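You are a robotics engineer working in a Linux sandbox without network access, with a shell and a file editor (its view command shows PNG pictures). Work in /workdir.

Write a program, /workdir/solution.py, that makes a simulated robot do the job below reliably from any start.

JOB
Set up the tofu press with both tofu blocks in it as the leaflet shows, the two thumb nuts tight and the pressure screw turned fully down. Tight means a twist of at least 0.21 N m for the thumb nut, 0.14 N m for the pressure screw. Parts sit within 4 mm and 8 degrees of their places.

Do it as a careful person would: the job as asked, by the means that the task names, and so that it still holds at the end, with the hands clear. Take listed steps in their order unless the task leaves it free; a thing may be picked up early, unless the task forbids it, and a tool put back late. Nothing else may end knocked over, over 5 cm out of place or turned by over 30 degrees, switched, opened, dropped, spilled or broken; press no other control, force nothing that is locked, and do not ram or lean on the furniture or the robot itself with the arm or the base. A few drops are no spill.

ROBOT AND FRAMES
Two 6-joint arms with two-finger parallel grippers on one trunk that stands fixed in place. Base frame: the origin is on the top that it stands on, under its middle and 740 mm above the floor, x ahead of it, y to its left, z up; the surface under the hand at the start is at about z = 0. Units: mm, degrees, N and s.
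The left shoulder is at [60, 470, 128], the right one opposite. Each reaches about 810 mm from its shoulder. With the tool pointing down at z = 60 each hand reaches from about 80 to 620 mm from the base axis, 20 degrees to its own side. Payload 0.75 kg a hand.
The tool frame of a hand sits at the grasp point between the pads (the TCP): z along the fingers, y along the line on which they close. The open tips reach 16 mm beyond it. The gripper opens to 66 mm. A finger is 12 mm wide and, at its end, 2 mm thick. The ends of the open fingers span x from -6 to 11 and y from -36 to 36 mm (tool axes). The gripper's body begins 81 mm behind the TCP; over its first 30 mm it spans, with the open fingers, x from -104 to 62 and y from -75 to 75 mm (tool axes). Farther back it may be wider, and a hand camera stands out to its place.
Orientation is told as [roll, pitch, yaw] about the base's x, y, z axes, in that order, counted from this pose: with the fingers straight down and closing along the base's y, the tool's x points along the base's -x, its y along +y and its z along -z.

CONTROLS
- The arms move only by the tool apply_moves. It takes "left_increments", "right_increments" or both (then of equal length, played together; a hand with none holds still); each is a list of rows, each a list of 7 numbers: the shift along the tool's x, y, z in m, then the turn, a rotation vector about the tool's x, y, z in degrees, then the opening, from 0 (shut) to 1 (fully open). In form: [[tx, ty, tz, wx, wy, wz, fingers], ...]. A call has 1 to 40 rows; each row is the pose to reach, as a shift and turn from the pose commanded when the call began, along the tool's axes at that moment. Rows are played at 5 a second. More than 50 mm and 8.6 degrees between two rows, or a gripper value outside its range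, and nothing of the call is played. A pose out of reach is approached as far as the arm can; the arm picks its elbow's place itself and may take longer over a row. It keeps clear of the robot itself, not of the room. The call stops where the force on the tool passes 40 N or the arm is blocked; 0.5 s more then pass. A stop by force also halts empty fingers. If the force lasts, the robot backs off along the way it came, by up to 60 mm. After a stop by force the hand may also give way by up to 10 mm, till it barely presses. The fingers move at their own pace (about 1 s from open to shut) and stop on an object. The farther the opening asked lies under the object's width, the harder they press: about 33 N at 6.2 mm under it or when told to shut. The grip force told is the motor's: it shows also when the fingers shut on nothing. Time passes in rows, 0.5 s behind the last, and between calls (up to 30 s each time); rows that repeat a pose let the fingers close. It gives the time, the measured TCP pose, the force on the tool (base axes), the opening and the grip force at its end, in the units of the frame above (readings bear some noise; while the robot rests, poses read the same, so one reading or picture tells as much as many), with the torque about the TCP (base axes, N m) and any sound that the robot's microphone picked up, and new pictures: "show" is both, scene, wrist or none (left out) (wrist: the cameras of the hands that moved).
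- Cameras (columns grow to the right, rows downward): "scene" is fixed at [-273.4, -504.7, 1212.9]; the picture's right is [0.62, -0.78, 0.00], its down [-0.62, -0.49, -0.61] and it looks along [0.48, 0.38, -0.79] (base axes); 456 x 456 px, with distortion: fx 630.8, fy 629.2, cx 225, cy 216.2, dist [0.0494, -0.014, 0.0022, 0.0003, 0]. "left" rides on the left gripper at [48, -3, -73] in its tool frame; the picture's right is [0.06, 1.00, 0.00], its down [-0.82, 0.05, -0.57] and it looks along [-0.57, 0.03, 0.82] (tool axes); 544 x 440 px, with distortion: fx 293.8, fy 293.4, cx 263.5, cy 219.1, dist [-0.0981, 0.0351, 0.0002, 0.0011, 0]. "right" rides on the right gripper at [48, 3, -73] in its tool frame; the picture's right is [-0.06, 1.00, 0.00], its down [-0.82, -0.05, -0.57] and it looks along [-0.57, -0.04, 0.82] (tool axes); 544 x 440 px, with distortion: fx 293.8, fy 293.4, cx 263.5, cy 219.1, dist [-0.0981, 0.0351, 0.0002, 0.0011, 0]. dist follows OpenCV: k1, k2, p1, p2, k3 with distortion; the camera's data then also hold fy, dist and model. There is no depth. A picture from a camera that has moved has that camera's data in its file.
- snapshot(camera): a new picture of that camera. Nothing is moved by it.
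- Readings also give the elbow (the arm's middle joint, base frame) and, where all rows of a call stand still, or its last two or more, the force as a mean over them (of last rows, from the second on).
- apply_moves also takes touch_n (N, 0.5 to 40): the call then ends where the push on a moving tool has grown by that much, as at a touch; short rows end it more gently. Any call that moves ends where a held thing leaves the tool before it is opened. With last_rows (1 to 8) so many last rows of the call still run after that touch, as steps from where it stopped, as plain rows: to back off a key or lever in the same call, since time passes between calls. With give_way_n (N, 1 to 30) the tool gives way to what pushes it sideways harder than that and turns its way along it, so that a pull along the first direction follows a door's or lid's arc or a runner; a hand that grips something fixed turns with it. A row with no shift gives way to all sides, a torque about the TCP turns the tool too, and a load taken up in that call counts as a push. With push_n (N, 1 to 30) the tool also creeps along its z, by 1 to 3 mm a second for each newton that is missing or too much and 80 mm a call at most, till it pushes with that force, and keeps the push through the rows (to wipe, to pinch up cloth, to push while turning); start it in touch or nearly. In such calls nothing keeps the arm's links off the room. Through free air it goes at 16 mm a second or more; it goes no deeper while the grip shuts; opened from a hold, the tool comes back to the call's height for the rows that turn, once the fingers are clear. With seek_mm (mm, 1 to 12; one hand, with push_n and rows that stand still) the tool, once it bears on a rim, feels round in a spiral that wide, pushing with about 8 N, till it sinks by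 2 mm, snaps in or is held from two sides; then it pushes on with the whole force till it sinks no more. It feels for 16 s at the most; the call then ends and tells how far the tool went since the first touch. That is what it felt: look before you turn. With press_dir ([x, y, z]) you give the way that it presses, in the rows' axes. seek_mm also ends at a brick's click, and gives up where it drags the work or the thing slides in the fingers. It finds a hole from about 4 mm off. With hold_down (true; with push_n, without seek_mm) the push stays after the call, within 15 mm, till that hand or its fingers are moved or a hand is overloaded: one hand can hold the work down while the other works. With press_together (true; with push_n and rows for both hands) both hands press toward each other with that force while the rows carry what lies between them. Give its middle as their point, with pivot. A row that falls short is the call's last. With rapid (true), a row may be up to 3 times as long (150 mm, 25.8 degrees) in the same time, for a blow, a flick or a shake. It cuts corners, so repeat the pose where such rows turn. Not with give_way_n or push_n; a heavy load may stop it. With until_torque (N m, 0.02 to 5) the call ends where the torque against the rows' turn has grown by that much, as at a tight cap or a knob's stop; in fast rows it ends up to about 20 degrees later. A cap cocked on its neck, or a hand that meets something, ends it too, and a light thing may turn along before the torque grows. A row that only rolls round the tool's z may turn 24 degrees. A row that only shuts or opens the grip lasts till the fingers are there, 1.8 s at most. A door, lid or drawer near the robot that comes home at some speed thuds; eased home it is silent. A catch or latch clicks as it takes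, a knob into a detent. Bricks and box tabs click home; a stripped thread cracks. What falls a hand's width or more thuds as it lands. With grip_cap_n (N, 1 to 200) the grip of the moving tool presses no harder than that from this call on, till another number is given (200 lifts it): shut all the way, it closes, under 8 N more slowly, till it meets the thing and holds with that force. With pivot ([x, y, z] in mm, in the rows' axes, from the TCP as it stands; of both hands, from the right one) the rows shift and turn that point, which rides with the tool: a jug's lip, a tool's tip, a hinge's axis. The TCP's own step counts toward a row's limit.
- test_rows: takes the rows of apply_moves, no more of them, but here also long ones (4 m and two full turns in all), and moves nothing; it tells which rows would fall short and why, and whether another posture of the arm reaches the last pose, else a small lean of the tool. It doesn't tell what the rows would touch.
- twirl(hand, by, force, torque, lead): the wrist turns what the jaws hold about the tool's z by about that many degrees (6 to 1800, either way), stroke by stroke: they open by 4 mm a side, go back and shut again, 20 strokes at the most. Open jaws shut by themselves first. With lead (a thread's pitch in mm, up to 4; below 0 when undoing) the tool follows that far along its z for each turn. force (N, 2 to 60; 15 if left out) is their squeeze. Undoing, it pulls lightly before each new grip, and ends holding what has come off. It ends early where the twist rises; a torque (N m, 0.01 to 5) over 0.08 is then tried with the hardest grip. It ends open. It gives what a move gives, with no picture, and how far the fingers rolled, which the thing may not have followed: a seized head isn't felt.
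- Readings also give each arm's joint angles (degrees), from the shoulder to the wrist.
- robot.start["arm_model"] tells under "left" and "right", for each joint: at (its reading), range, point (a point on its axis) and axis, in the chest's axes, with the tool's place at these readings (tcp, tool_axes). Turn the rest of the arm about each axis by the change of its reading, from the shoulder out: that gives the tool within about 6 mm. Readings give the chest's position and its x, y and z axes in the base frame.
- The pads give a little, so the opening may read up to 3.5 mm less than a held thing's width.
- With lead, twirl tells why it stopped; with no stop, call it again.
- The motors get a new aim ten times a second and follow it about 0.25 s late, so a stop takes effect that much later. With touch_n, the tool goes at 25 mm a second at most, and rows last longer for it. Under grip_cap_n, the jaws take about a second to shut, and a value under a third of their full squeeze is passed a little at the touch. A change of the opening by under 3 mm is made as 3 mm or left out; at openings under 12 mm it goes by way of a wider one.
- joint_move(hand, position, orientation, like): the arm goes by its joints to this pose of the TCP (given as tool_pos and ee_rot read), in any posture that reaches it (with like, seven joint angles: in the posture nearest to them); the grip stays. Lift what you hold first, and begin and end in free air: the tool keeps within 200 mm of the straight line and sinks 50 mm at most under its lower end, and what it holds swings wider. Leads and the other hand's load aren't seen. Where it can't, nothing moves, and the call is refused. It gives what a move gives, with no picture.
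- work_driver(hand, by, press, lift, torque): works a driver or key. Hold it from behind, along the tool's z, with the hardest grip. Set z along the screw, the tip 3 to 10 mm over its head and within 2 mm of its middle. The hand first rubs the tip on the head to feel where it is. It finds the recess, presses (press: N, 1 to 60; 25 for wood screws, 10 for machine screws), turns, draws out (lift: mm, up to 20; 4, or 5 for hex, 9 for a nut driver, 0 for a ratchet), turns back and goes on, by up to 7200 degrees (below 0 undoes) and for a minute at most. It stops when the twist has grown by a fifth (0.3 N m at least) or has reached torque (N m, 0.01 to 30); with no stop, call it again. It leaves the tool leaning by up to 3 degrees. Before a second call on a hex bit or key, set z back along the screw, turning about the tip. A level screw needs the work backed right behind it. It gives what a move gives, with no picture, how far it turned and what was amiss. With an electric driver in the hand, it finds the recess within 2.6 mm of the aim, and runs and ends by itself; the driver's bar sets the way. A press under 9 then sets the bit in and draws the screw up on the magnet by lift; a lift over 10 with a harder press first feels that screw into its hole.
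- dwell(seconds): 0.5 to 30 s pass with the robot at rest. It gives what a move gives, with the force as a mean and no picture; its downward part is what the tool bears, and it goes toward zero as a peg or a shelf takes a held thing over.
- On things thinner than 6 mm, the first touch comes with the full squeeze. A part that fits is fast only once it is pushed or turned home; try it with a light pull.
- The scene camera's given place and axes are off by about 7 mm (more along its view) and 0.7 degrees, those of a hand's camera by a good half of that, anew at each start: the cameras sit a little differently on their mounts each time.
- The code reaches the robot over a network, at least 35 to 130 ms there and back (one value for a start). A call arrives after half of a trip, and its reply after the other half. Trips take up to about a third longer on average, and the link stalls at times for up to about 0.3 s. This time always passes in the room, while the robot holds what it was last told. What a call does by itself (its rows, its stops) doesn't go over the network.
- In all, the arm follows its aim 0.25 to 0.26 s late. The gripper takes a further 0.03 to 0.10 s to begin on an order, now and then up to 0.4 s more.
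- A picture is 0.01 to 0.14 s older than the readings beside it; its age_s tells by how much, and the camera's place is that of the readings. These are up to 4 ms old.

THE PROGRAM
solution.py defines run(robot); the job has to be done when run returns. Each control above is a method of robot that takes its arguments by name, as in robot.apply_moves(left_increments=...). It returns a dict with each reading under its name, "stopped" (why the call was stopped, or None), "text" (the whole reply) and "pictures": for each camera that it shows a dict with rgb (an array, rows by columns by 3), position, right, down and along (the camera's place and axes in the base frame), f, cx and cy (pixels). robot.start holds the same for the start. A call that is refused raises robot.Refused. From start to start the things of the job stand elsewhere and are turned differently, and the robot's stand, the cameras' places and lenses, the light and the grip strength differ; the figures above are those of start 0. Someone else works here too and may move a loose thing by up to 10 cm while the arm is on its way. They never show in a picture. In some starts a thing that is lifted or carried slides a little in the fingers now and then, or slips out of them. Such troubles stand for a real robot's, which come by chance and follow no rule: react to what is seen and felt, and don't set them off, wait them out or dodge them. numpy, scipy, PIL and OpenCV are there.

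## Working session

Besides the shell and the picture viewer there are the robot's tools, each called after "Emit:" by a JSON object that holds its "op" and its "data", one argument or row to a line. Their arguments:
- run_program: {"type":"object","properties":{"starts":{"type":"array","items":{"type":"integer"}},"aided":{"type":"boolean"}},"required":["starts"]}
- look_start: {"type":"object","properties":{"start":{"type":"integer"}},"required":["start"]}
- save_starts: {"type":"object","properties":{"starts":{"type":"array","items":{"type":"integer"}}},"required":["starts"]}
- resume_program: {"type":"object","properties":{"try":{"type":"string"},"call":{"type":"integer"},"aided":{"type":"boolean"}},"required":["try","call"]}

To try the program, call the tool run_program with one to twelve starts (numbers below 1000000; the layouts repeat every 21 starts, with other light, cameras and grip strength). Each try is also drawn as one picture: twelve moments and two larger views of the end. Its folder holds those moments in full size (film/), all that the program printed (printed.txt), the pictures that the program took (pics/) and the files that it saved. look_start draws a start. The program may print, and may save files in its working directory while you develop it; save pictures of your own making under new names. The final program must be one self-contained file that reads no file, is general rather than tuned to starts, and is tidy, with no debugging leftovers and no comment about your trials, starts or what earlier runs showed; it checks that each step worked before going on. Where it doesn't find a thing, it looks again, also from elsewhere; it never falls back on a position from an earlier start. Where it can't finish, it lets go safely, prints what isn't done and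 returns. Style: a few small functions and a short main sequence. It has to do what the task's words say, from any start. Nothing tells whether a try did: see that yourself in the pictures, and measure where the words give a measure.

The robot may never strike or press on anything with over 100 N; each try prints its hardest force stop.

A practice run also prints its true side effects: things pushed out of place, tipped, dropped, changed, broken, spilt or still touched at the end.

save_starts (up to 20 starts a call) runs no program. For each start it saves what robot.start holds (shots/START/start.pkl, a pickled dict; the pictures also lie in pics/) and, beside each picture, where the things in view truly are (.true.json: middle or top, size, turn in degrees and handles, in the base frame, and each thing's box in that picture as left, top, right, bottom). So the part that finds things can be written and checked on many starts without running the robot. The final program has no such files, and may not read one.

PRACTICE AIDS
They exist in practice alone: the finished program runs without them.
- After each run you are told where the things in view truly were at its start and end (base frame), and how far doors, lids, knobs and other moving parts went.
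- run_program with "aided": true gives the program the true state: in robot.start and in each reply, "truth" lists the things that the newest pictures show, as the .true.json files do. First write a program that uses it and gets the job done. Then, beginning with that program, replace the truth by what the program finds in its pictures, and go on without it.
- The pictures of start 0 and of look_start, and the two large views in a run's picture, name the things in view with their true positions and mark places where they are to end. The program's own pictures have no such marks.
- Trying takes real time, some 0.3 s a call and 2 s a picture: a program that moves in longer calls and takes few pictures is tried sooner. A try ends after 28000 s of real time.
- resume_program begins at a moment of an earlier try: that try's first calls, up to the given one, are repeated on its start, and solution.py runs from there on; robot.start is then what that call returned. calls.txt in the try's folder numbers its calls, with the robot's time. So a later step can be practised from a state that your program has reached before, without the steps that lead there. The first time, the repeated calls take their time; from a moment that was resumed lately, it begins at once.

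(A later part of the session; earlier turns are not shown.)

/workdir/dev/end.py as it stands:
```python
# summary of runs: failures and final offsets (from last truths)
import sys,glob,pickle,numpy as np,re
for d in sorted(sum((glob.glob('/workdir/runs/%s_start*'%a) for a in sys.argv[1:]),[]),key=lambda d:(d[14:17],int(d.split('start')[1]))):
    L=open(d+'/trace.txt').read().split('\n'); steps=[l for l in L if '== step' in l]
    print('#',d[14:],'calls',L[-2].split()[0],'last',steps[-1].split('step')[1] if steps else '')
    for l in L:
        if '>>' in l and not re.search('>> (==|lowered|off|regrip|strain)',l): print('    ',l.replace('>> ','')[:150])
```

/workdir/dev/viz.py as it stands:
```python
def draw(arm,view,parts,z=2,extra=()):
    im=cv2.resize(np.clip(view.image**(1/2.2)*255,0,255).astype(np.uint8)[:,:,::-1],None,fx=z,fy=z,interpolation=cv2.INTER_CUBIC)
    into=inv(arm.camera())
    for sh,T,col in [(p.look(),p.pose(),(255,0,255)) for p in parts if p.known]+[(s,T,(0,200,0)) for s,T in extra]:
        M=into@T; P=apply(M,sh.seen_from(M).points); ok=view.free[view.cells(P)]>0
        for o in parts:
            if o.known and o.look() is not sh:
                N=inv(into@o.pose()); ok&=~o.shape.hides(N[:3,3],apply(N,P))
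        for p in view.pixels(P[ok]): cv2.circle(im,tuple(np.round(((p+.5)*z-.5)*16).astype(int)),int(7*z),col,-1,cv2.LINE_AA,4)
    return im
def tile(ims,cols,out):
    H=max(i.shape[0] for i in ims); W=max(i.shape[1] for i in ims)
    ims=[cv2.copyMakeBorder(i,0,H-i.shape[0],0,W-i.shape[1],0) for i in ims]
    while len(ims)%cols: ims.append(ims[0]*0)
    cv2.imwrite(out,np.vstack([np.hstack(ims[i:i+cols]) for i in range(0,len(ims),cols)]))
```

```bash
cd /workdir; cat src/c_arm.py src/d_skills.py src/e_job.py
```

```text
# ---------------------------------------------------------------- the arms

DOWN = twist(ry=180)
LINKS = np.array([[0, 0, 0], [0, 0, 0], [59.55, 0, 300], [0, 0, 200], [0, 0, 100], [0, 0, 104.7]])
AXES = np.eye(3)[[2, 1, 1, 2, 1, 2]]
WRIST, FULL = 199.75, 66.
MASSES = ((1, [10, 0, 200], .8), (2, [0, 0, 130], .32), (3, [0, 0, 60], .41),
          (4, [0, 0, 40], .12), (5, [-22, 0, 10], .65))
LIMITS = np.array([[-170, -100, 8, -165, 12, -168], [170, 66, 172, 165, 122, 168]])
GIVE = np.array([.49, .16, .25, .5, .3, 1.])
FRICTION = np.array([.22, .58, .34, .06, .06, .27])
STILL = np.array([.015, .02, .025, .05, .04, .08])
STRAY = np.array([.8, .8, 1., .15, .15, .15])


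class Failed(Exception):
    """A step didn't work out."""


def pose_of(position, axes):
    pose = np.eye(4)
    pose[:3, :3], pose[:3, 3] = Rotation.from_matrix(axes).as_matrix(), position
    return pose


class Arm:
    """One arm: its kinematics with the errors learnt so far, its motion and its camera."""

    def __init__(self, robot, side, belief):
        self.robot, self.side, self.belief = robot, side, belief
        self.shoulder = np.array([60., 470. if side == 'left' else -470., 128.])
        self.bias = belief.add([.5, .6, .7, 1.5, 1.5, 3, 1, 1, 2])
        self.stray = belief.add(STRAY)
        self.seat = belief.add([.3, .15, .3, .25, .25, .25])
        self.sag = belief.add([.01, .01, .01, 1., 1., .01])
        self.index = np.r_[self.bias, self.stray, self.seat, self.sag]
        self.read(robot.start)
        picture = robot.start['pictures'][side]
        self.given = inv(self.chain(self.joints)[-1]) @ self.place_of(picture)
        self.mount = View(picture).find_mount(self.given, self.opening)
        self.looked, self.ways, self.held, self.hold = self.pose(), np.zeros(6), None, None
        self.command, self.grip = self.lead(self.joints), FULL

    @staticmethod
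    def place_of(picture):
        return pose_of(picture['position'], np.c_[picture['right'], picture['down'], picture['along']])

    def chain(self, joints):
        frames = [twist(*self.shoulder)]
        for link, axis, angle in zip(LINKS, AXES, joints):
            frames.append(frames[-1] @ twist(*link, *axis * angle))
        return frames[1:] + [frames[-1] @ twist(z=WRIST - LINKS[5, 2])]

    def solve(self, pose):
        """Joint angles of a pose of the tool."""
        wrist = pose[:3, 3] - WRIST * pose[:3, 2] - self.shoulder
        span, upper, lower = norm(wrist), norm(LINKS[2]), 300.
        slope = np.arccos(wrist[2] / span)
        lift, drop = (np.arccos(np.clip((a * a + span * span - b * b) / (2 * a * span), -1, 1))
                      for a, b in ((upper, lower), (lower, upper)))
        waist, shoulder = np.arctan2(wrist[1], wrist[0]), slope - lift - np.arcsin(LINKS[2, 0] / upper)
        forearm = Rotation.from_euler('ZY', [waist, slope + drop])
        rolls = (forearm.inv() * Rotation.from_matrix(pose[:3, :3])).as_euler('ZYZ')
        return np.degrees([waist, shoulder, slope + drop - shoulder, *rolls])

    def pose(self, mean=None):
        """Where the tool truly is."""
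        mean = self.belief.mean if mean is None else mean
        pose = self.chain(self.joints + mean[self.bias[:6]] + mean[self.sag] * self.load)[-1]
        pose[:3, :3] = twist(*mean[self.stray])[:3, :3] @ pose[:3, :3]
        pose[:3, 3] += mean[self.bias[6:]] + mean[self.stray[:3]]
        return pose

    def camera(self, mean=None):
        mean = self.belief.mean if mean is None else mean
        return self.pose(mean) @ twist(z=TIP) @ twist(*mean[self.seat]) @ twist(z=-TIP) @ self.mount

    def read(self, reply):
        axes = Rotation.from_euler('xyz', reply[self.side + '_ee_rot'], degrees=True).as_matrix()
        self.joints = self.solve(pose_of(reply[self.side + '_tool_pos'], axes @ DOWN[:3, :3]))
        self.opening, self.force = reply[self.side + '_opening'], np.array(reply[self.side + '_ft_force'])
        self.load = self.torques(self.joints)

    def look(self):
        picture = self.robot.snapshot(camera=self.side)['pictures'][self.side]
        self.joints = self.solve(self.place_of(picture) @ inv(self.given))
        way = norm(between(self.looked, self.pose()))
        self.belief.forget(self.stray, STRAY, .98 * np.exp(-way / 500))
        self.looked = self.pose()
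        view = View(picture)
        view.mask_fingers(self.mount, self.opening)
        view.balance_colour()
        return view

    def aim(self, goal):
        """The joint readings at which the tool is truly at goal."""
        mean, goal = self.belief.mean, goal.copy()
        goal[:3, 3] -= mean[self.bias[6:]] + mean[self.stray[:3]]
        goal[:3, :3] = twist(*mean[self.stray])[:3, :3].T @ goal[:3, :3]
        joints = self.solve(goal) - mean[self.bias[:6]]
        return joints - mean[self.sag] * self.torques(joints)

    def reaches(self, goal, span=592):
        joints = self.aim(goal)
        return (norm(goal[:3, 3] - WRIST * goal[:3, 2] - self.shoulder) < span
                and (LIMITS[0] < joints).all() and (joints < LIMITS[1]).all())

    def torques(self, joints):
        """What the joints bear of the arm's own weight, in N m."""
        frames, torque = np.array(self.chain(joints)), np.zeros(6)
        axes = np.einsum('kij,kj->ki', frames[:6, :3, :3], AXES)
        for last, at, mass in MASSES:
            levers = apply(frames[last], np.array(at, float)) - frames[:6, :3, 3]
            torque += (levers[:, 1] * axes[:, 0] - levers[:, 0] * axes[:, 1]) * mass * .00981 * (np.arange(6) <= last)
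        return torque

    def lead(self, joints):
        """The command that holds these joint angles against weight and friction."""
        return joints + GIVE * self.torques(joints) + FRICTION * self.ways

    def line(self, start, end, step):
        """Joint angles along a straight line of the tool that starts and ends gently."""
        a, b = self.chain(start)[-1], self.chain(end)[-1]
        turns = [self.chain(start + (end - start) * s)[-1] for s in np.linspace(0, 1, 7)]
        turn = max(norm(between(one, two)[3:]) for one, two in zip(turns, turns[1:])) * 6
        rows = int(1 + 1.5 * max(norm(between(a, b)[:3]) / step, turn / 7))
        path = []
        for s in np.linspace(0, 1, rows + 1)[1:]:
            s = s * s * (3 - 2 * s)
            pose = self.chain(start + (end - start) * s)[-1]
            pose[:3, 3] = a[:3, 3] + (b - a)[:3, 3] * s
            path.append(self.solve(pose))
        return path

    def rows(self, commands):
        origin = self.chain(self.command)[-1]
        return [between(origin, self.chain(row)[-1]) for row in commands]

    def ask(self, control, rows, **options):
        rows = [[*map(float, row / np.repeat([1000, 1], 3)), min(self.grip / FULL, 1)] for row in rows]
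        try:
            return control(**{self.side + '_increments': rows}, **options)
        except self.robot.Refused as why:
            raise Failed(f'the {self.side} arm refused to move: {why}')

    def allows(self, goal):
        """Asks the robot whether the arm comes down to goal without meeting its own body."""
        above = self.aim(twist(z=60) @ goal)
        path = [*np.linspace(self.joints, above, 2 + int(abs(above - self.joints).max() / 60))[1:], self.aim(goal)]
        verdict = self.ask(self.robot.test_rows, self.rows(map(self.lead, path)))['text']
        return 'fall short' not in verdict or 'stretched' in verdict

    def play(self, rows, command, harmless='torque', **options):
        reply = self.ask(self.robot.apply_moves, rows, **options)
        self.read(reply)
        self.command = self.joints.copy() if reply['stopped'] else command
        if reply['stopped'] and harmless not in reply['stopped']:
            raise Failed(f'the {self.side} arm was stopped: {reply["stopped"]}')
        return reply

    def move(self, *goals, step=40., free=True, extra=0.):
        """Moves through the goals; free says that the tool touches nothing as it starts."""
        if free:
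            self.command, self.ways = self.lead(self.joints), np.zeros(6)
        path, commands = [self.joints], []
        for goal in goals:
            path += self.line(path[-1], self.aim(goal), step)
        last = self.joints
        for joints in path[1:] + path[-1:]:
            moves = abs(joints - last) > STILL
            self.ways, last = np.where(moves, np.sign(joints - last), self.ways), np.where(moves, joints, last)
            commands.append(self.lead(last) + extra)
        commands[:0] = np.linspace(self.command, commands[0], 2 + int(abs(commands[0] - self.command).max() / 4))[1:-1]
        for first in range(0, len(commands), 40):
            batch = commands[first:first + 40]
            self.play(self.rows(batch), batch[-1])

    def miss(self, goal, point):
        return apply(goal, point) - apply(self.pose(), point)

    def steer(self, goal, point, way, step):
        """Takes a step along way while the wrist, whose joints stick least, keeps the point on course."""
        tool, miss = self.pose(), self.miss(goal, point)
        wrist = apply(tool, -WRIST * UP)
        lever = apply(tool, point) - wrist
        aside = miss - way * (miss @ lever) / (way @ lever)
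        turn = np.degrees(np.cross(lever, aside)) / (lever @ lever) + tool[:3, 2] * between(tool, goal)[5]
        swung = twist(*wrist, *turn) @ twist(*-wrist) @ tool
        if norm(between(swung, goal)[3:5]) > 1.2 and miss @ way > 12:
            swung, aside = twist(*-way * (miss @ way)) @ goal, 0 * aside
        self.move(twist(*way * (step - aside @ way)) @ swung if step else swung)

    def glide(self, goal, point=ORIGIN, way=-UP):
        """Brings a point of the tool along way to its goal in short steps; false if it is held up."""
        lag = push = 0.
        while (left := self.miss(goal, point) @ way) > 1.2 and push < 11 and lag < (4.5 if push > 3.8 else 12):
            step = max(left / np.ceil(left / 5), 2.2) + (push < 3.8) * min(lag, left) / 2
            self.steer(goal, point, way, step)
            lag, push = max(.85 * lag + step - left + self.miss(goal, point) @ way - .5, 0), -self.force @ way
        return left < 2

    def roll(self, angle, step=24., **options):
        """Turns the last joint to this reading."""
        by = angle - self.command[5]
        rows = np.linspace(0, by, int(abs(by) / step) + 2)[1:, None] * np.eye(6)[5]
        self.ways[5] = np.sign(by)
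        return self.play(rows, self.command + rows[-1], **options)

    def fingers(self, opening, **options):
        self.grip = float(np.clip(opening, 0, FULL))
        self.play(np.zeros((2, 6)), self.command, 'left the tool', **options)

# ---------------------------------------------------------------- getting about and looking

def finger_points(opening):
    sections = np.array([[-2.4, 7.4, 2.5, TIP], [-14, 14, 16, -15], [-22, 18, 28, -50]])
    cuts = np.concatenate([np.linspace(a, b, 7) for a, b in zip(sections, sections[1:])])
    return np.array([[x, side * (opening / 2 + y), z] for *xs, thick, z in cuts
                     for x in np.linspace(*xs, 4) for y in (0, thick) for side in (1, -1)])


def clearance(arm, tool, opening, skip=()):
    """Room between the hand at this pose, with what it holds, and all that is known."""
    fingers, body = apply(tool, finger_points(opening)), apply(tool, HAND.points[::8])
    room = [norm(np.r_[fingers, body][:, :2], axis=1).min() - 20, body[:, 2].min() - 15, fingers[:, 2].min() - 4]
    if arm.held:
        fingers = np.r_[fingers, apply(tool @ arm.held.local(), arm.held.shape.points)]
    for part in arm.belief.parts:
        if part.known and part is not arm.held and part not in skip:
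            into = inv(part.pose()) @ tool
            room += [part.shape.distance(apply(inv(part.pose()), fingers)).min(),
                     HAND.distance(apply(inv(into), part.shape.points)).min()]
    return min(room)


def overreach(tool):
    """How far the hand gets into the back of the bench, where the leaflet leans."""
    x, y, z = apply(tool, np.r_[finger_points(FULL), HAND.points]).T
    return max(np.minimum(x - z / 2 - 490, y + 250).max(), 0)


def raised(pose, height):
    return twist(z=max(height - pose[2, 3], 0)) @ pose


def travel(arm, goal, lowest=110.):
    """Goes to goal, passing over whatever stands in between."""
    start, step = arm.pose(), 25. if arm.held else 45.
    if norm((goal - start)[:2, 3]) < 30 and norm(between(start, goal)[3:]) < 20:
        return arm.move(goal, step=step)
    for height in np.arange(lowest, 280, 20):
        up, over = raised(start, height), raised(goal, height)
        path = arm.line(arm.aim(up), arm.aim(over), 45)
        if all(clearance(arm, arm.chain(joints)[-1], arm.opening) > 16 for joints in path[1:-1]):
            break
    arm.move(up, over, goal, step=step)


def viewpoint(arm, spot, height, roll=0.):
    """A pose from which the camera sees the spot, leaning no more than the reach demands."""
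    way = heading(np.subtract(spot, arm.shoulder[:2]))
    for lean in range(0, 61, 6):
        pose = (twist(*spot, rz=way) @ twist(ry=-lean) @ twist(z=height, rz=roll)
                @ DOWN @ twist(x=.17 * height))
        if arm.reaches(pose, 560):
            break
    return pose


def see(arm, *parts):
    """Takes a picture; tells for each part if it is about where it was thought to be."""
    view = arm.look()
    return [part.known and observe(arm, view, part) for part in parts]


# Nothing else looks like the base, while many a dark patch looks like the screw.
BENEFIT = {BASE: .14, SCREW: -.04}


def spot(arm, view, part, middle, least, close=False):
    """Searches a picture for a part; gives a place that is worth a closer look if it can't be sure."""
    def allowed(grid):
        trunk, shoulder, aside = (norm(grid - at, axis=1) for at in (0, arm.shoulder[:2], middle))
        free = (trunk > 70) & (shoulder > 115) & (shoulder < 720) & (aside < (70 if close else 330))
        for other in arm.belief.parts:
            if other.known and other is not arm.held and {part.shape, other.shape} != {SCREW, HOLDER}:
                level = np.full(len(grid), apply(other.pose(), other.shape.spots)[:, 2].mean())
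                free &= (other.shape.distance(apply(inv(other.pose()), np.c_[grid, level])) > 7) | (part.shape is BASE)
        return free

    rating, pose, slack = max((search(arm, view, part.shape, rest, middle, allowed)
                               for rest in RESTS.get(part.shape, [Rest(twist(z=4))])), key=lambda found: found[0])
    rating += BENEFIT.get(part.shape, 0)
    if part.shape is BASE and part.lost_at is not None and (inv(part.lost_at) @ pose)[0, 0] < 0:
        pose = pose @ twist(rz=180)
    whole = view.free[view.cells(apply(inv(arm.camera()) @ pose, part.shape.points))].mean() > .8
    if rating > least and (whole or close):
        part.put(pose, slack=slack)
        if not observe(arm, view, part):
            part.anchor = None
    return pose[:2, 3] if rating > .6 and not part.known else None
< truncated lines 304-492 >
...."""
    def penalty(tool):
        blind = max(apply(inv(tool), place.marks[0].pose()[:3, 3])[0], 0) / 15
        wound = max(arm.aim(tool)[5] + 20, 0) / 10 * (arm.held.shape in (NUT, SCREW))
        return blind + wound if tool[2, 2] < -.9 else 0

    turns = ROUND if arm.held.shape in (WASHER, NUT, SCREW) else (0, 180)
    places = [place._replace(seat=place.seat @ twist(rz=turn)) for turn in turns]
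    return best_of(arm, places, lambda one: over(arm, one, one.entry + 10), arm.opening, penalty=penalty)


def lower(arm, place, height, trims=0):
    """Lowers the held part toward this height over its seat and tells how high it then is."""
    goal, foot = over(arm, place, height), apply(arm.held.local(), UP * arm.held.shape.points[:, 2].min())
    arm.glide(goal, foot)
    for _ in range(trims):
        if norm(arm.miss(goal, foot)[:2]) > .8:
            arm.steer(goal, foot, -UP, 0)
    return height_of(arm.held, place)


def line_up(arm, place):
    """Brings the held part just over the rim, looking twice on the way."""
    place.marks[0].loosen(.2)
    aslant = over(arm, place, 0)[2, 2] > -.9
    travel(arm, over(arm, place, place.entry + 38) @ twist(z=-15 * aslant, ry=28 * aslant))
    if not check_held(arm, *place.marks):
        arm.move(twist(z=70) @ arm.pose())
        arm.move(arm.pose() @ twist(y=np.copysign(60, arm.held.local()[1, 3])))
        if not check_held(arm, *place.marks):
            place.marks[0].lose()
            raise Failed(f'the {place.marks[-1].name} is not where it was')
        travel(arm, over(arm, place, place.entry + 38))
    arm.move(over(arm, place, place.entry + 22))
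    lower(arm, place, place.entry + 6)
    check_held(arm, *place.marks)


def attempts(arm, place):
    """Lines the held part up again and again, feeling around its place after the first tries."""
    place = best_way_round(arm, place)
    for aside in ((0, 0), (0, 0), (1.5, 0), (-1.5, 0), (0, 1.5), (0, -1.5)):
        aimed = place._replace(seat=place.seat @ twist(*aside))
        line_up(arm, aimed)
        yield place, aimed
        arm.held.loosen(1)
        arm.move(twist(z=20) @ arm.pose(), free=False)
    raise Failed(f'the {arm.held.name} does not go in')


def centre_mold(arm, place):
    """Shifts the mold back to the middle of the base by the plate that is held inside it."""
    (base, mold), aim = place.marks, over(arm, place, 4)
    for _ in range(6):
        off = (mold.pose() - base.pose())[:2, 3]
        if norm(off) < 1.6:
            return
        aim = twist(*-unit(off) * min(norm(off), 3)) @ aim
        arm.move(aim, free=False)
        mold.loosen(1)
        check_held(arm, base, mold)


def insert(arm, place, drop=0.):
    """Lowers the held part past the rim and lets it go at this height over its seat."""
    for place, aimed in attempts(arm, place):
        if lower(arm, aimed, place.entry - 6) > place.entry - 2.5:
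            continue
        if arm.held.shape is PLATE:
            centre_mold(arm, place)
        lower(arm, place, drop, 2)
        see(arm, arm.held)
        if height_of(arm.held, place) < (place.entry + drop) / 2:
            release(arm)
            arm.move(arm.pose() @ twist(z=-45), step=20, free=False)
            return place


def offset(arm, part, place):
    """Looks how far the part is off its seat."""
    place.marks[0].loosen(.2)
    part.put(place.seat, (1.5, 1.5, .7, .3, .3, 1.5), place.marks[-1], (3, 3, 3, 3, 3, 3))
    arm.fingers(FULL)
    for back in (0, 50):
        if back:
            arm.move(arm.pose() @ twist(z=-back))
        if see(arm, *place.marks, part)[-1]:
            return between(seated(place), part.pose())
    part.lose()
    raise Failed(f'the {part.name} is not in its place')


TOLERANCES = {TOFU: (9, 12, 20), MOLD: (2.2, 3.5, 3), NUT: (3, 1.5, 3), SCREW: (3, 1.5, 3)}


def confirm(arm, part, place):
    aside, above, askew = TOLERANCES.get(part.shape, (3, 3.5, 3))
    off = offset(arm, part, place)
    if norm(off[:2]) > aside or off[2] > above or norm(off[3:5]) > askew:
        raise Failed(f'the {part.name} does not sit right')
    if part.shape is TOFU:
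        part.put(place.seat, np.ones(6), place.marks[-1])
    part.slack = np.array([1, 1, .1, .1, .1, 1]) * (1.5 if part.shape in (MOLD, TOFU, PLATE) else .3)


# ---------------------------------------------------------------- threads

STROKE, RUBBING = 160, .09
FIRM = {NUT: .33, SCREW: .46}
TURNING = {NUT: Grip(from_above(2.5, turns=ROUND), 28, 48, force=16),
           SCREW: Grip(from_above(-6, turns=ROUND), 38, 58, force=16)}


def start_nut(arm, place):
    """Sets the held nut on its stud, turns it, and lets go once it withstands a light pull."""
    for place, aimed in attempts(arm, place):
        lower(arm, aimed, place.entry - 7)
        arm.roll(STROKE, until_torque=.15)
        before = arm.pose()
        arm.move(twist(z=7) @ before, free=False)
        if (arm.pose() - before)[2, 3] < 3:
            arm.move(before, free=False)
            release(arm)
            arm.move(twist(z=25) @ arm.pose(), free=False)
            return


def regrip(arm, part, place, hard):
    """Takes the nut or screw anew with the wrist wound back: lightly on the wrist's axis, or hard with mid pad."""
    hold, height = TURNING[part.shape], height_of(part, place)
    arm.grip, grasp = hold.opening, hold.grasps[0]
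    upright = seated(place) @ twist(z=height + 22) @ grasp
    arm.move(upright @ twist(rz=heading((inv(upright) @ arm.pose())[:, 0])), free=False)
    arm.roll(-STROKE / 2 if hard else -STROKE)
    place.marks[0].loosen(.3)
    part.put(twist(z=height) @ place.seat, (.4, .4, 2, .3, .3, 15), place.marks[-1], (1, 1, 4, 1, 1, 1))
    if not see(arm, *place.marks, part)[-1]:
        raise Failed(f'the {part.name} is not seen on its thread')
    axis = twist(*part.pose()[:3, 3] + UP * grasp[2, 3]) @ DOWN
    goal = axis @ twist(rz=heading((inv(axis) @ arm.pose())[:, 0])) @ twist(x=-1.7 * hard)
    if not arm.glide(goal) and arm.miss(goal, ORIGIN)[2] < -5:
        raise Failed(f'the fingers could not get round the {part.name}')
    pinch(arm, part, hold._replace(force=200) if hard else hold)


def strain(arm, firm):
    """Turns on in small steps till the twist is firm or the pads slide off; gives the most that was borne."""
    most = 0.
    for _ in range(32):
        most = max(most, arm.roll(arm.command[5] + 1.5)[arm.side + '_moment'][2] - RUBBING)
        if most > firm or arm.opening < arm.hold.width - 2.5:
            break
    return most


def tighten(arm, part, place, torque):
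    """Turns a nut or screw down, stroke by stroke, until it is on its seat and has borne this torque."""
    hold, firm, snug, borne = TURNING[part.shape], FIRM[part.shape], False, [0]
    above = seated(place) @ twist(z=height_of(part, place) + 22)
    travel(arm, above @ best_of(arm, hold.grasps, lambda grasp: above @ grasp, hold.opening, [part]))
    for _ in range(20):
        regrip(arm, part, place, snug)
        if snug:
            borne.append(strain(arm, firm))
            snug = borne[-1] > .12
        else:
            snug = bool(arm.roll(STROKE - 10, 24 if height_of(part, place) > 2.5 else 10, until_torque=.12)['stopped'])
        arm.fingers(hold.opening)
        if borne[-1] > firm or min(borne[-3:]) > torque + .04:
            arm.move(twist(z=40) @ arm.pose(), step=20, free=False)
            return confirm(arm, part, place)
    raise Failed(f'the {part.name} does not get tight')

# ---------------------------------------------------------------- the job

MIDDLE = ((300, 30), (230, -20), (380, 60))
TRAYS = {'left': ((350, 320), (430, 300), (260, 320), (350, 200), (350, 430)),
         'right': ((350, -270), (450, -250), (230, -230), (400, -370), (420, -140), (150, -200))}
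POST_GOALS = np.array([[147., -10], [330.7, -20]])


class Bench:
    def __init__(self, robot):
        belief = Belief()
        self.left, self.right = Arm(robot, 'left', belief), Arm(robot, 'right', belief)
        self.base, self.pan, self.mold, self.plate, self.bar, self.screw, self.holder = (
            Part(belief, *kind) for kind in (
                ('base', BASE), ('drip pan', PAN), ('mold', MOLD), ('pressing plate', PLATE),
                ('cross bar', BAR), ('pressure screw', SCREW), ('screw holder', HOLDER)))
        self.tofus, self.washers, self.nuts = (
            [Part(belief, *kind), Part(belief, *kind)] for kind in (
                ('tofu block', TOFU), ('washer', WASHER), ('thumb nut', NUT)))
        self.working = None
        self.stock = {self.left: [self.pan, self.mold, *self.tofus],
                      self.right: [self.plate, self.bar, *self.washers, *self.nuts, self.screw, self.holder]}


def study_base(arm, base, rolls):
    """Looks at the base from several sides, which also teaches the arm's errors."""
    locate(arm, base, MIDDLE)
    for roll in rolls:
        travel(arm, viewpoint(arm, base.pose()[:2, 3], 215, roll), 200)
        check_base(arm, base)


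def check_base(arm, base):
    if not see(arm, base)[0]:
        base.lose()
        raise Failed('the base is not where it was')


def posts_of(base):
    posts = apply(base.pose(), np.array([[-POST, 0, 0], [POST, 0, 0]]))[:, :2]
    return min(posts, posts[::-1], key=lambda pair: norm(pair - POST_GOALS, axis=1).sum())


def drag_post(arm, base, which):
    post = posts_of(base)[which]
    way = heading((post + POST_GOALS[which]) / 2 - arm.shoulder[:2])
    lean = twist(z=84, rz=way) @ twist(ry=-22) @ DOWN @ twist(-2, 0, -8)
    travel(arm, twist(*post, 95) @ lean, 200)
    check_base(arm, base)
    post = posts_of(base)[which]
    arm.grip = 40
    arm.move(twist(*post, 75) @ lean)
    arm.move(twist(*post, 14) @ lean, step=20)
    arm.glide(twist(*post) @ lean)
    arm.fingers(0, grip_cap_n=200)
    arm.fingers(0)
    if arm.opening > 9:
        goal, extra = twist(*POST_GOALS[which]) @ lean, np.zeros(6)
        for _ in range(6):
            arm.move(goal, step=12, free=False, extra=extra)
            if norm((arm.pose() - goal)[:2, 3]) < 3:
                break
            extra += .75 * (arm.aim(goal) - arm.joints)
        arm.move(arm.pose(), free=False)
    arm.fingers(40)
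    arm.fingers(FULL)
    base.put(twist(*((arm.pose() @ inv(lean))[:2, 3] - post) / 2) @ base.pose())
    base.lose()
    arm.move(twist(z=100) @ arm.pose())
    locate(arm, base, MIDDLE)


def draw_base_near(arm, base):
    """Drags the base by its posts to where both arms reach it from above."""
    study_base(arm, base, (70, -50))
    which = 0
    for _ in range(10):
        misses = norm(posts_of(base) - POST_GOALS, axis=1)
        if misses.max() < 9:
            return
        which = which if misses[which] > 6 else 1 - which
        drag_post(arm, base, which)
        which = 1 - which
    raise Failed('the base could not be drawn within reach')


def turn_to(bench, arm):
    """Makes this arm the one that works at the base, with the other one out of its way."""
    if not (bench.base.known and bench.working):
        bench.working = None
        for one in (bench.right, bench.left):
            put_back(one)
        park(bench.right)
        draw_base_near(bench.left, bench.base)
        bench.working = bench.left
    if bench.working is not arm:
        park(bench.working)
        study_base(arm, bench.base, (0, 80, -60))
        bench.working = arm


def fetch(bench, arm, part):
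    if not part.known:
        locate(arm, part, TRAYS[arm.side] + MIDDLE, bench.stock[arm])
    if arm.held is not part:
        take(arm, part)


def fetch_screw(bench, arm):
    """Takes the screw by its head, laying it somewhere else first if the hand has no room for that."""
    if bench.screw.known and arm.held is None:
        bench.screw.lose()
    try:
        fetch(bench, arm, bench.screw)
    except Cramped:
        lay_handily(arm, bench.screw, [part.taken_with[:2, 3] for part in (bench.plate, bench.bar)])
        fetch(bench, arm, bench.screw)


def stack(bench, arm, part, place, drop=0.):
    turn_to(bench, arm)
    fetch(bench, arm, part)
    confirm(arm, part, insert(arm, place, drop))


def fasten(bench, part, place, torque):
    arm = bench.right
    turn_to(bench, arm)
    if not part.known or part is arm.held or norm((part.pose() - seated(place))[:2, 3]) > 5:
        if part.shape is NUT:
            fetch(bench, arm, part)
            start_nut(arm, place)
        else:
            fetch_screw(bench, arm)
            insert(arm, place, 7)
    tighten(arm, part, place, torque)


def steps(b):
    left, right, on_base, in_mold, on_bar = b.left, b.right, [b.base], [b.base, b.mold], [b.base, b.bar]
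    return [
        ('base', lambda: turn_to(b, left)),
        ('drip pan', lambda: stack(b, left, b.pan, Place(on_base, twist(z=BED), 9))),
        ('mold', lambda: stack(b, left, b.mold, Place(on_base, twist(z=BED + PAN_FLOOR), 15))),
        ('first tofu block', lambda: stack(b, left, b.tofus[0], Place(in_mold, twist(26, 0, MOLD_FLOOR), 54), 10)),
        ('second tofu block', lambda: stack(b, left, b.tofus[1], Place(in_mold, twist(-26, 0, MOLD_FLOOR), 54), 10)),
        ('pressing plate', lambda: stack(b, right, b.plate, Place(in_mold, twist(z=MOLD_FLOOR + 40), 14))),
        ('cross bar', lambda: stack(b, right, b.bar, Place(on_base, twist(z=SHOULDER), 28.5))),
        ('first washer', lambda: stack(b, right, b.washers[0], Place(on_bar, twist(POST, 0, 16), 12.5), 4)),
        ('second washer', lambda: stack(b, right, b.washers[1], Place(on_bar, twist(-POST, 0, 16), 12.5), 4)),
        ('first nut', lambda: fasten(b, b.nuts[0], Place(on_bar, twist(POST, 0, 20), 8.5), .21)),
        ('second nut', lambda: fasten(b, b.nuts[1], Place(on_bar, twist(-POST, 0, 20), 8.5), .21)),
        ('pressure screw', lambda: fasten(b, b.screw, Place(on_bar, twist(z=42.5), 23), .14)),
    ]


def recover(arm):
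    """Gets the hand clear, keeping a part only if it is still seen in the fingers."""
    if arm.held is None:
        arm.fingers(arm.opening + 12)
    if arm.pose()[2, 3] < 220:
        arm.move(twist(z=50) @ arm.pose(), step=15)
    if arm.held and not (grips(arm) and see(arm, arm.held)[0]):
        put_back(arm)


def succeeds(name, action, *arguments):
    try:
        action(*arguments)
    except Failed as why:
        print(f'{name}: {why}')
        return False
    return True


def manage(bench, name, step):
    for _ in range(5):
        if succeeds(name, step):
            return True
        for arm in (bench.left, bench.right):
            succeeds(name, recover, arm)
    return False


def withdraw(arm):
    put_back(arm)
    arm.fingers(FULL)
    park(arm)


def run(robot):
    bench = Bench(robot)
    to_do = steps(bench)
    while to_do and manage(bench, *to_do[0]):
        del to_do[0]
    for arm in (bench.left, bench.right):
        succeeds('withdrawing', withdraw, arm)
    print('Not done: ' + ', '.join(name for name, _ in to_do) if to_do else 'The tofu press is set up.')
```

```bash
cd /workdir; python3 dev/end.py 048; cat dev/t.sh; cat dev/build.sh; cat dev/hooks.py
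```

```text
# 048_start106 calls 344 last  1 drip pan
     111 drip pan: the drip pan is not seen in the fingers
     170 drip pan: the drip pan is nowhere to be seen
     226 drip pan: the drip pan is nowhere to be seen
     282 drip pan: the drip pan is nowhere to be seen
     338 drip pan: the drip pan is nowhere to be seen
# 048_start107 calls 818 last  11 pressure screw
# 048_start108 calls 897 last  11 pressure screw
     101 drip pan: the drip pan is no longer there
# 048_start110 calls 844 last  11 pressure screw
# 048_start112 calls 876 last  11 pressure screw
     101 mold: the mold is no longer there
# 048_start113 calls 864 last  11 pressure screw
     80 drip pan: the drip pan is no longer there
# 048_start114 calls 876 last  11 pressure screw
     126 first tofu block: the tofu block is no longer there
     196 second tofu block: the left arm was stopped: stopped in row 14 (left hand): the held thing left the tool; the commanded pose is now the measured o
     417 first nut: the right arm was stopped: stopped in row 6 (right hand): the held thing left the tool; the commanded pose is now the measured one
# 048_start115 calls 912 last  11 pressure screw
# 048_start116 calls 872 last  11 pressure screw
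     106 mold: the left arm was stopped: stopped in row 10 (left hand): the held thing left the tool; the commanded pose is now the measured one
# 048_start117 calls 824 last  11 pressure screw
# 048_start118 calls 954 last  11 pressure screw
# 048_start119 calls 834 last  11 pressure screw
#!/bin/bash
# t.sh run from to [width]
awk -v a=$2 -v b=$3 '$1>=a && $1<=b' /workdir/runs/$1/trace.txt | grep -v bias | cut -c1-${4:-150}
#!/bin/bash
# usage: build.sh [stop] [resume.pkl] [extra.py]
cd /workdir; cat src/[a-e]_*.py > solution.py
echo "STOP=${1:-99}; RESUME='${2:+/workdir/$2}'; LOUD=${LOUD:-1}" >> solution.py
cat dev/hooks.py $3 >> solution.py
[ -n "$2" ] && python3 -c "import pickle;print('resume at call',pickle.load(open('$2','rb'))['n'])"
python3 -m py_compile solution.py

# ================= development hooks
import pickle, traceback, time, os
np.set_printoptions(precision=1,suppress=True,linewidth=200)
exec(open('/workdir/dev/viz.py').read())
class Proxy:
    def __init__(s,r): s.r=r; s.n=0; s.start=r.start; s.Refused=r.Refused; s.truth=[]; s.out=open('trace.txt','w')
    def __getattr__(s,k):
        f=getattr(s.r,k)
        def g(**kw):
            s.n+=1; rep=f(**kw); s.truth=rep.get('truth') or s.truth
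            if k=='snapshot': s.pic=rep['pictures'][kw['camera']]
            elif k=='test_rows': T('test',rep['text'][:400])
            else:
                h=kw.get('hand') or ('left' if 'left_increments' in kw else 'right')
                extra=[l for l in rep['text'].split('\n') if not l.startswith(('t:','stops so','left_','right_','chest','left joints','right joints'))]
                T(k[:5],h[0],np.array(rep[h+'_tool_pos']),'F',np.array(rep[h+'_ft_force']),'M',rep[h+'_moment'][2],'op',rep[h+'_opening'],rep[h+'_grasp_force'],{a:b for a,b in kw.items() if 'incr' not in a and a!='hand'} or '',*extra)
            return rep
        return g
PX=None
def T(*a): _print(PX.n,*a,file=PX.out,flush=True)
_print=print
def print(*a):
    T('>>',*a)
    if LOUD: _print(PX.n,*a)
Q=[]
_polish=View.polish; _fit=View.fit
def polish(*a): r=_polish(*a); Q.append('r%.2f'%r[0]); return r
def fit(*a): r=_fit(*a); Q.append('s%.2f/%d'%(r[3],len(a[1][0]))); return r
View.polish=polish; View.fit=fit
_observe=observe
def observe(arm,view,part):
    Q.clear(); b4=part.local(); ok=_observe(arm,view,part)
    if ok or Q!=['r0.18']*2: T('   obs',part.name,ok,*Q,'shift',between(b4,part.local()),'at',part.pose()[:3,3])
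    return ok
_lower=lower
def lower(arm,place,h,*a):
    r=_lower(arm,place,h,*a); T('>> lowered',arm.held.name,h,(arm.held.pose()-seated(place))[:3,3],between(arm.held.pose(),seated(place))[3:]); return r
_offset=offset
def offset(arm,part,place):
    r=_offset(arm,part,place); T('>> off',part.name,r); return r
_regrip=regrip
_strain=strain
def strain(arm,f): r=_strain(arm,f); T('>> strain',round(r,2)); return r
def regrip(arm,part,place,*a):
    r=_regrip(arm,part,place,*a); T('>> regrip',(part.pose()-seated(place))[:3,3]); return r
_posts=posts_of
def posts_of(b): r=_posts(b); T('   posts',r.ravel()); return r
_glide=Arm.glide
def glide(s,goal,point=ORIGIN,way=-UP):
    r=_glide(s,goal,point,way); T('   glide',r,apply(goal,point)-apply(s.pose(),point),between(s.pose(),goal)[3:]); return r
Arm.glide=glide
_search=search
def search(arm,view,shape,*a):
    r=_search(arm,view,shape,*a); T('   search',[k for k,v in globals().items() if v is shape][0],round(r[0],2),r[1][:3,3]); return r
_look=Arm.look; LAST=[]
def flush():
    while LAST:
        arm,view,n,pic,truth=LAST.pop(); pickle.dump(dict(n=n,pic=pic,truth=truth,side=arm.side,cam=arm.camera(),tcp=arm.pose(),mount=arm.mount,opening=arm.opening,parts=[(p.name,p.pose(),isinstance(p.carrier,Arm)) for p in arm.belief.parts if p.known]),open('l%04d.pkl'%n,'wb')); cv2.imwrite('v%04d.jpg'%n,draw(arm,view,arm.belief.parts,1.5),[1,85])
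def look(s):
    flush(); v=_look(s); T('   bias',s.belief.mean[s.bias],s.belief.mean[s.sag][3:5]); LAST.append((s,v,PX.n,PX.pic,PX.truth)); return v
Arm.look=look
_play=Arm.play
def play(s,*a,**k): flush(); return _play(s,*a,**k)
Arm.play=play
NAMES='BASE PAN MOLD TOFU PLATE BAR WASHER NUT SCREW HOLDER'.split()
def save(b,k):
    st={'n':PX.n,'k':k,'working':b.working and b.working.side,'mean':b.left.belief.mean,'spread':b.left.belief.spread,
        'arms':[{a:v for a,v in vars(x).items() if a not in('robot','belief','held','hold')} for x in(b.left,b.right)],
        'parts':[{a:((getattr(v,'side',None) or b.left.belief.parts.index(v)+1) if a=='carrier' and v else v) for a,v in vars(p).items() if a not in('belief','shape')} for p in b.left.belief.parts]}
    try: pickle.dump(st,open('ck%d.pkl'%k,'wb'))
    except Exception as e: _print('ck',e)
def load(path):
    st=pickle.load(open(path,'rb')); PX.start=pickle.load(open('/workdir/shots/0/start.pkl','rb')); b=Bench(PX); B=b.left.belief
    B.mean,B.spread=st['mean'],st['spread']
    if 'sag' not in st['arms'][0]:
        for d,x in zip(st['arms'],(b.left,b.right)): d['sag']=B.add([.01,.01,.01,1,1,.01]); d['index']=np.r_[d['index'],d['sag']]; d['load']=x.torques(d['joints'])
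    for x,d in zip((b.left,b.right),st['arms']): vars(x).update(d)
    for p,d in zip(B.parts,st['parts']):
        vars(p).update(d)
        if isinstance(p.carrier,str): p.carrier=getattr(b,p.carrier); p.carrier.held=p
        elif p.carrier: p.carrier=B.parts[p.carrier-1]
    b.working=st.get('working') and getattr(b,st['working'])
    PX.n=st['n']; return b,st['k']
def run(robot):
    global PX; PX=Proxy(robot); T0=time.time()
    import cProfile; PROF=cProfile.Profile(time.process_time) if os.path.exists('/workdir/dev/PROF') else None
    if PROF: PROF.enable()
    b,k0=load(RESUME) if RESUME else (Bench(PX),0)
    try:
        for k,(name,step) in list(enumerate(steps(b)))[k0:STOP]:
            save(b,k); print('== step',k,name)
            if not manage(b,name,step): break
        save(b,STOP); print('== end')
        if 'after' in globals(): after(b)
        elif STOP==99:
            for arm in (b.left,b.right): succeeds('withdrawing',withdraw,arm)
    except Exception: _print(PX.n,traceback.format_exc()[-700:])
    flush(); T('   cpu',time.process_time(),'wall',time.time()-T0); _print('last step',k,name,'calls',PX.n)
    if PROF: PROF.disable(); PROF.dump_stats('prof.out')
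```

```bash
cd /workdir; sed -n 80,285p src/d_skills.py
```

```text
    rating, pose, slack = max((search(arm, view, part.shape, rest, middle, allowed)
                               for rest in RESTS.get(part.shape, [Rest(twist(z=4))])), key=lambda found: found[0])
    rating += BENEFIT.get(part.shape, 0)
    if part.shape is BASE and part.lost_at is not None and (inv(part.lost_at) @ pose)[0, 0] < 0:
        pose = pose @ twist(rz=180)
    whole = view.free[view.cells(apply(inv(arm.camera()) @ pose, part.shape.points))].mean() > .8
    if rating > least and (whole or close):
        part.put(pose, slack=slack)
        if not observe(arm, view, part):
            part.anchor = None
    return pose[:2, 3] if rating > .6 and not part.known else None


def look_closely(arm, part, hint, roll, least):
    poses = [viewpoint(arm, hint, height, roll) for height in (260, 230, 190, 150, 120)]
    safe = [pose for pose in poses if arm.reaches(pose) and not overreach(pose)]
    roomy = [pose for pose in safe if clearance(arm, pose, FULL) > 25 and part.shape is not BASE]
    if safe:
        travel(arm, (safe[:2] + roomy)[-1], 200)
        spot(arm, arm.look(), part, hint, least, close=True)


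def locate(arm, wanted, places, others=()):
    """Looks from one place after another until the wanted part is found, noting others on the way."""
    places = places if wanted.lost_at is None else [wanted.lost_at[:2, 3], *places]
    arm.grip = FULL
    for least, roll, height in ((.72, 0, 260), (.69, 60, 200), (.66, -60, 230)):
        for middle in places:
            travel(arm, viewpoint(arm, middle, height, roll), 200)
            view, hints = arm.look(), {}
            for part in sorted(dict.fromkeys([wanted, *others]), key=lambda part: not part.known):
                if part.anchor is None:
                    hints[part] = spot(arm, view, part, middle, 1 if part is wanted and part.shape is SCREW else .73)
                elif not part.carrier:
                    observe(arm, view, part)
            if hints.get(wanted) is not None:
                look_closely(arm, wanted, hints[wanted], roll, least)
            if wanted.known:
                return
    raise Failed(f'the {wanted.name} is nowhere to be seen')


def park(arm):
    travel(arm, twist(260, .9 * arm.shoulder[1], 260) @ DOWN, 200)


# ---------------------------------------------------------------- taking and placing

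def from_above(depth, x=0., sides=(0,), turns=(0, 180)):
    """Grasps with the fingertips at this height of the part."""
    return [twist(rz=turn) @ twist(x, side, depth + TIP) @ DOWN for turn in turns for side in sides]


ROUND = range(0, 360, 15)
Grip = namedtuple('Grip', 'grasps width opening play force', defaults=[3, 200])
GRIPS = {
    PAN: Grip(from_above(10.5, -25, (40.5, -40.5)), 2, 18, 1.2),
    MOLD: Grip(from_above(48, 0, (32.75, -32.75)), 4.5, 20),
    TOFU: Grip(from_above(29, 1), 49, 66, 5, 3.3),
    PLATE: Grip(from_above(16, 2, turns=(90, 270)), 25.5, 40),
    BAR: Grip(from_above(8.5), 32, 45),
    WASHER: Grip(from_above(-1.5, 2, turns=(-12, 0, 12, 168, 180, 192)), 24, 36),
    NUT: Grip(from_above(8.7, 2, turns=range(15, 360, 30)), 28, 44),
    SCREW: Grip([twist(rz=turn) @ twist(ry=-slant) @ DOWN @ twist(-2, 0, 7.5 - TIP)
                 for slant in (35, 55, 65, 75) for turn in range(0, 360, 9)], 38, 52)}
BY_SHAFT = Grip([twist(z=-32, rz=turn) @ twist(ry=-slant) @ DOWN @ twist(0, 0, 6 - TIP, rz=roll)
                 for slant in (75, 90, 105) for turn in ROUND for roll in (0, 180)], 9.5, 24)


class Cramped(Failed):
    """There is no room for the hand."""


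def best_of(arm, options, tool_of, opening, skip=(), penalty=lambda tool: 0, least=-20):
    """The option whose tool pose has room around it and needs little rolling of the wrist."""
    rated = []
    for option in options:
        tool = tool_of(option)
        if arm.reaches(tool, 603):
            room = min(clearance(arm, tool @ twist(z=-back), opening, skip) for back in (0, 50))
            joints = arm.aim(tool)
            if room > least:
                rated.append((min(room, 8) - abs(joints[5]) / 90 - abs(joints[3]) / 90 - max(35 - joints[4], 0) / 8
                              - overreach(tool) / 15 - penalty(tool), option))
    for _, option in sorted(rated, key=lambda pair: -pair[0]):
        if arm.allows(tool_of(option) @ twist(z=4)):
            return option
    raise Cramped(f'the {arm.side} arm has no way to reach there')


def grips(arm):
    return abs(arm.opening - arm.hold.width + .5) < arm.hold.play


def pinch(arm, part, hold):
    arm.hold = hold
    arm.fingers(0, grip_cap_n=hold.force)
    arm.fingers(0)
    if not grips(arm):
        raise Failed(f'the fingers shut to {arm.opening:.0f} mm on the {part.name}')


def reach_for(arm, part, grasp, hold):
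    """Comes up to the part, looking twice on the way, and shuts the fingers on it."""
    others = [other for other in arm.belief.parts if other is not part and other.known
              and norm((other.pose() - part.pose())[:2, 3]) < 110]
    for back, arm.grip in ((62, FULL), (26, hold.opening + 6)):
        expected = part.pose()
        travel(arm, expected @ grasp @ twist(z=-back))
        if not see(arm, part, *others)[0] or norm((part.pose() - expected)[:3, 3]) > 12:
            part.lose()
            raise Failed(f'the {part.name} is no longer there')
    goal, arm.grip = part.pose() @ grasp, hold.opening
    part.missed_with.append(goal[:3, 1])
    if not arm.glide(goal, way=goal[:3, 2]) and norm(between(arm.pose(), goal)[:3]) > 5:
        raise Failed(f'the fingers could not get round the {part.name}')
    pinch(arm, part, hold)
    part.missed_with.pop()


def take(arm, part, hold=None):
    def penalty(tool):
        return 8 * abs(tool[2, 1]) - 8 * tool[2, 2] + sum(4 * (tool[:3, 1] @ way) ** 4 for way in part.missed_with)

    hold = hold or GRIPS[part.shape]
    grasp = best_of(arm, hold.grasps, lambda grasp: part.pose() @ grasp, hold.opening, [part], penalty,
                    1 if hold is GRIPS[SCREW] else -20)
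    try:
        reach_for(arm, part, grasp, hold)
    except Failed:
        if part.known and not part.carrier:
            part.lose()
        raise
    x, _, z, _, pitch, _ = between(arm.pose(), part.pose() @ grasp)
    wobble = 1.8 if part.shape in (PAN, MOLD, TOFU) else .6
    part.put(twist(x, 0, z, ry=pitch) @ inv(grasp), (.4, .2, .3, wobble, wobble, wobble), arm)
    arm.held, part.taken_with = part, arm.pose()
    arm.move(twist(z=40) @ arm.pose(), step=15)
    check_held(arm)


def check_held(arm, *marks):
    """Looks at the held part; tells if any of these other parts is seen too."""
    *shown, held = see(arm, *marks, arm.held)
    if not (held and grips(arm)):
        raise Failed(f'the {arm.held.name} is not seen in the fingers')
    return any(shown)


def release(arm):
    part, arm.held = arm.held, None
    part.put(part.pose())
    arm.fingers(max(arm.hold.width + 10, 16))
    arm.fingers(arm.grip)


def put_back(arm):
    """Sets a held part down where it was taken, to be looked for anew."""
    part = arm.held
    if part is None:
        return
    if grips(arm):
        travel(arm, twist(z=30) @ part.taken_with)
        arm.glide(part.taken_with)
    release(arm)
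    part.lose()
    arm.move(twist(z=50) @ arm.pose(), step=15, free=False)


def lay_handily(arm, screw, spots):
    """Moves a screw that lies awkwardly to one of these free spots, its head toward the arm."""
    def penalty(tool):
        return -4 * (tool @ screw.local())[:3, 2] @ unit(arm.shoulder - tool[:3, 3])

    take(arm, screw, BY_SHAFT)
    height = 5 - apply(DOWN @ screw.local(), SCREW.points)[:, 2].min()
    tools = [twist(*spot, height, rz=turn) @ DOWN for spot in spots for turn in ROUND]
    screw.taken_with = best_of(arm, tools, lambda tool: tool, 60, penalty=penalty)
    put_back(arm)


# The seat is a pose on the last of the marks; entry is the height over it at which the rim is met.
Place = namedtuple('Place', 'marks seat entry')


def seated(place):
    return place.marks[-1].pose() @ place.seat


def height_of(part, place):
    return (part.pose() - seated(place))[2, 3]


def over(arm, place, height):
    """The tool pose that holds the part at this height over its seat."""
    return twist(z=height) @ seated(place) @ inv(arm.held.local())


def best_way_round(arm, place):
    """Turns the seat so that the hand has room and its camera faces the marks."""
    def penalty(tool):
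        blind = max(apply(inv(tool), place.marks[0].pose()[:3, 3])[0], 0) / 15
        wound = max(arm.aim(tool)[5] + 20, 0) / 10 * (arm.held.shape in (NUT, SCREW))
        return blind + wound if tool[2, 2] < -.9 else 0

    turns = ROUND if arm.held.shape in (WASHER, NUT, SCREW) else (0, 180)
```

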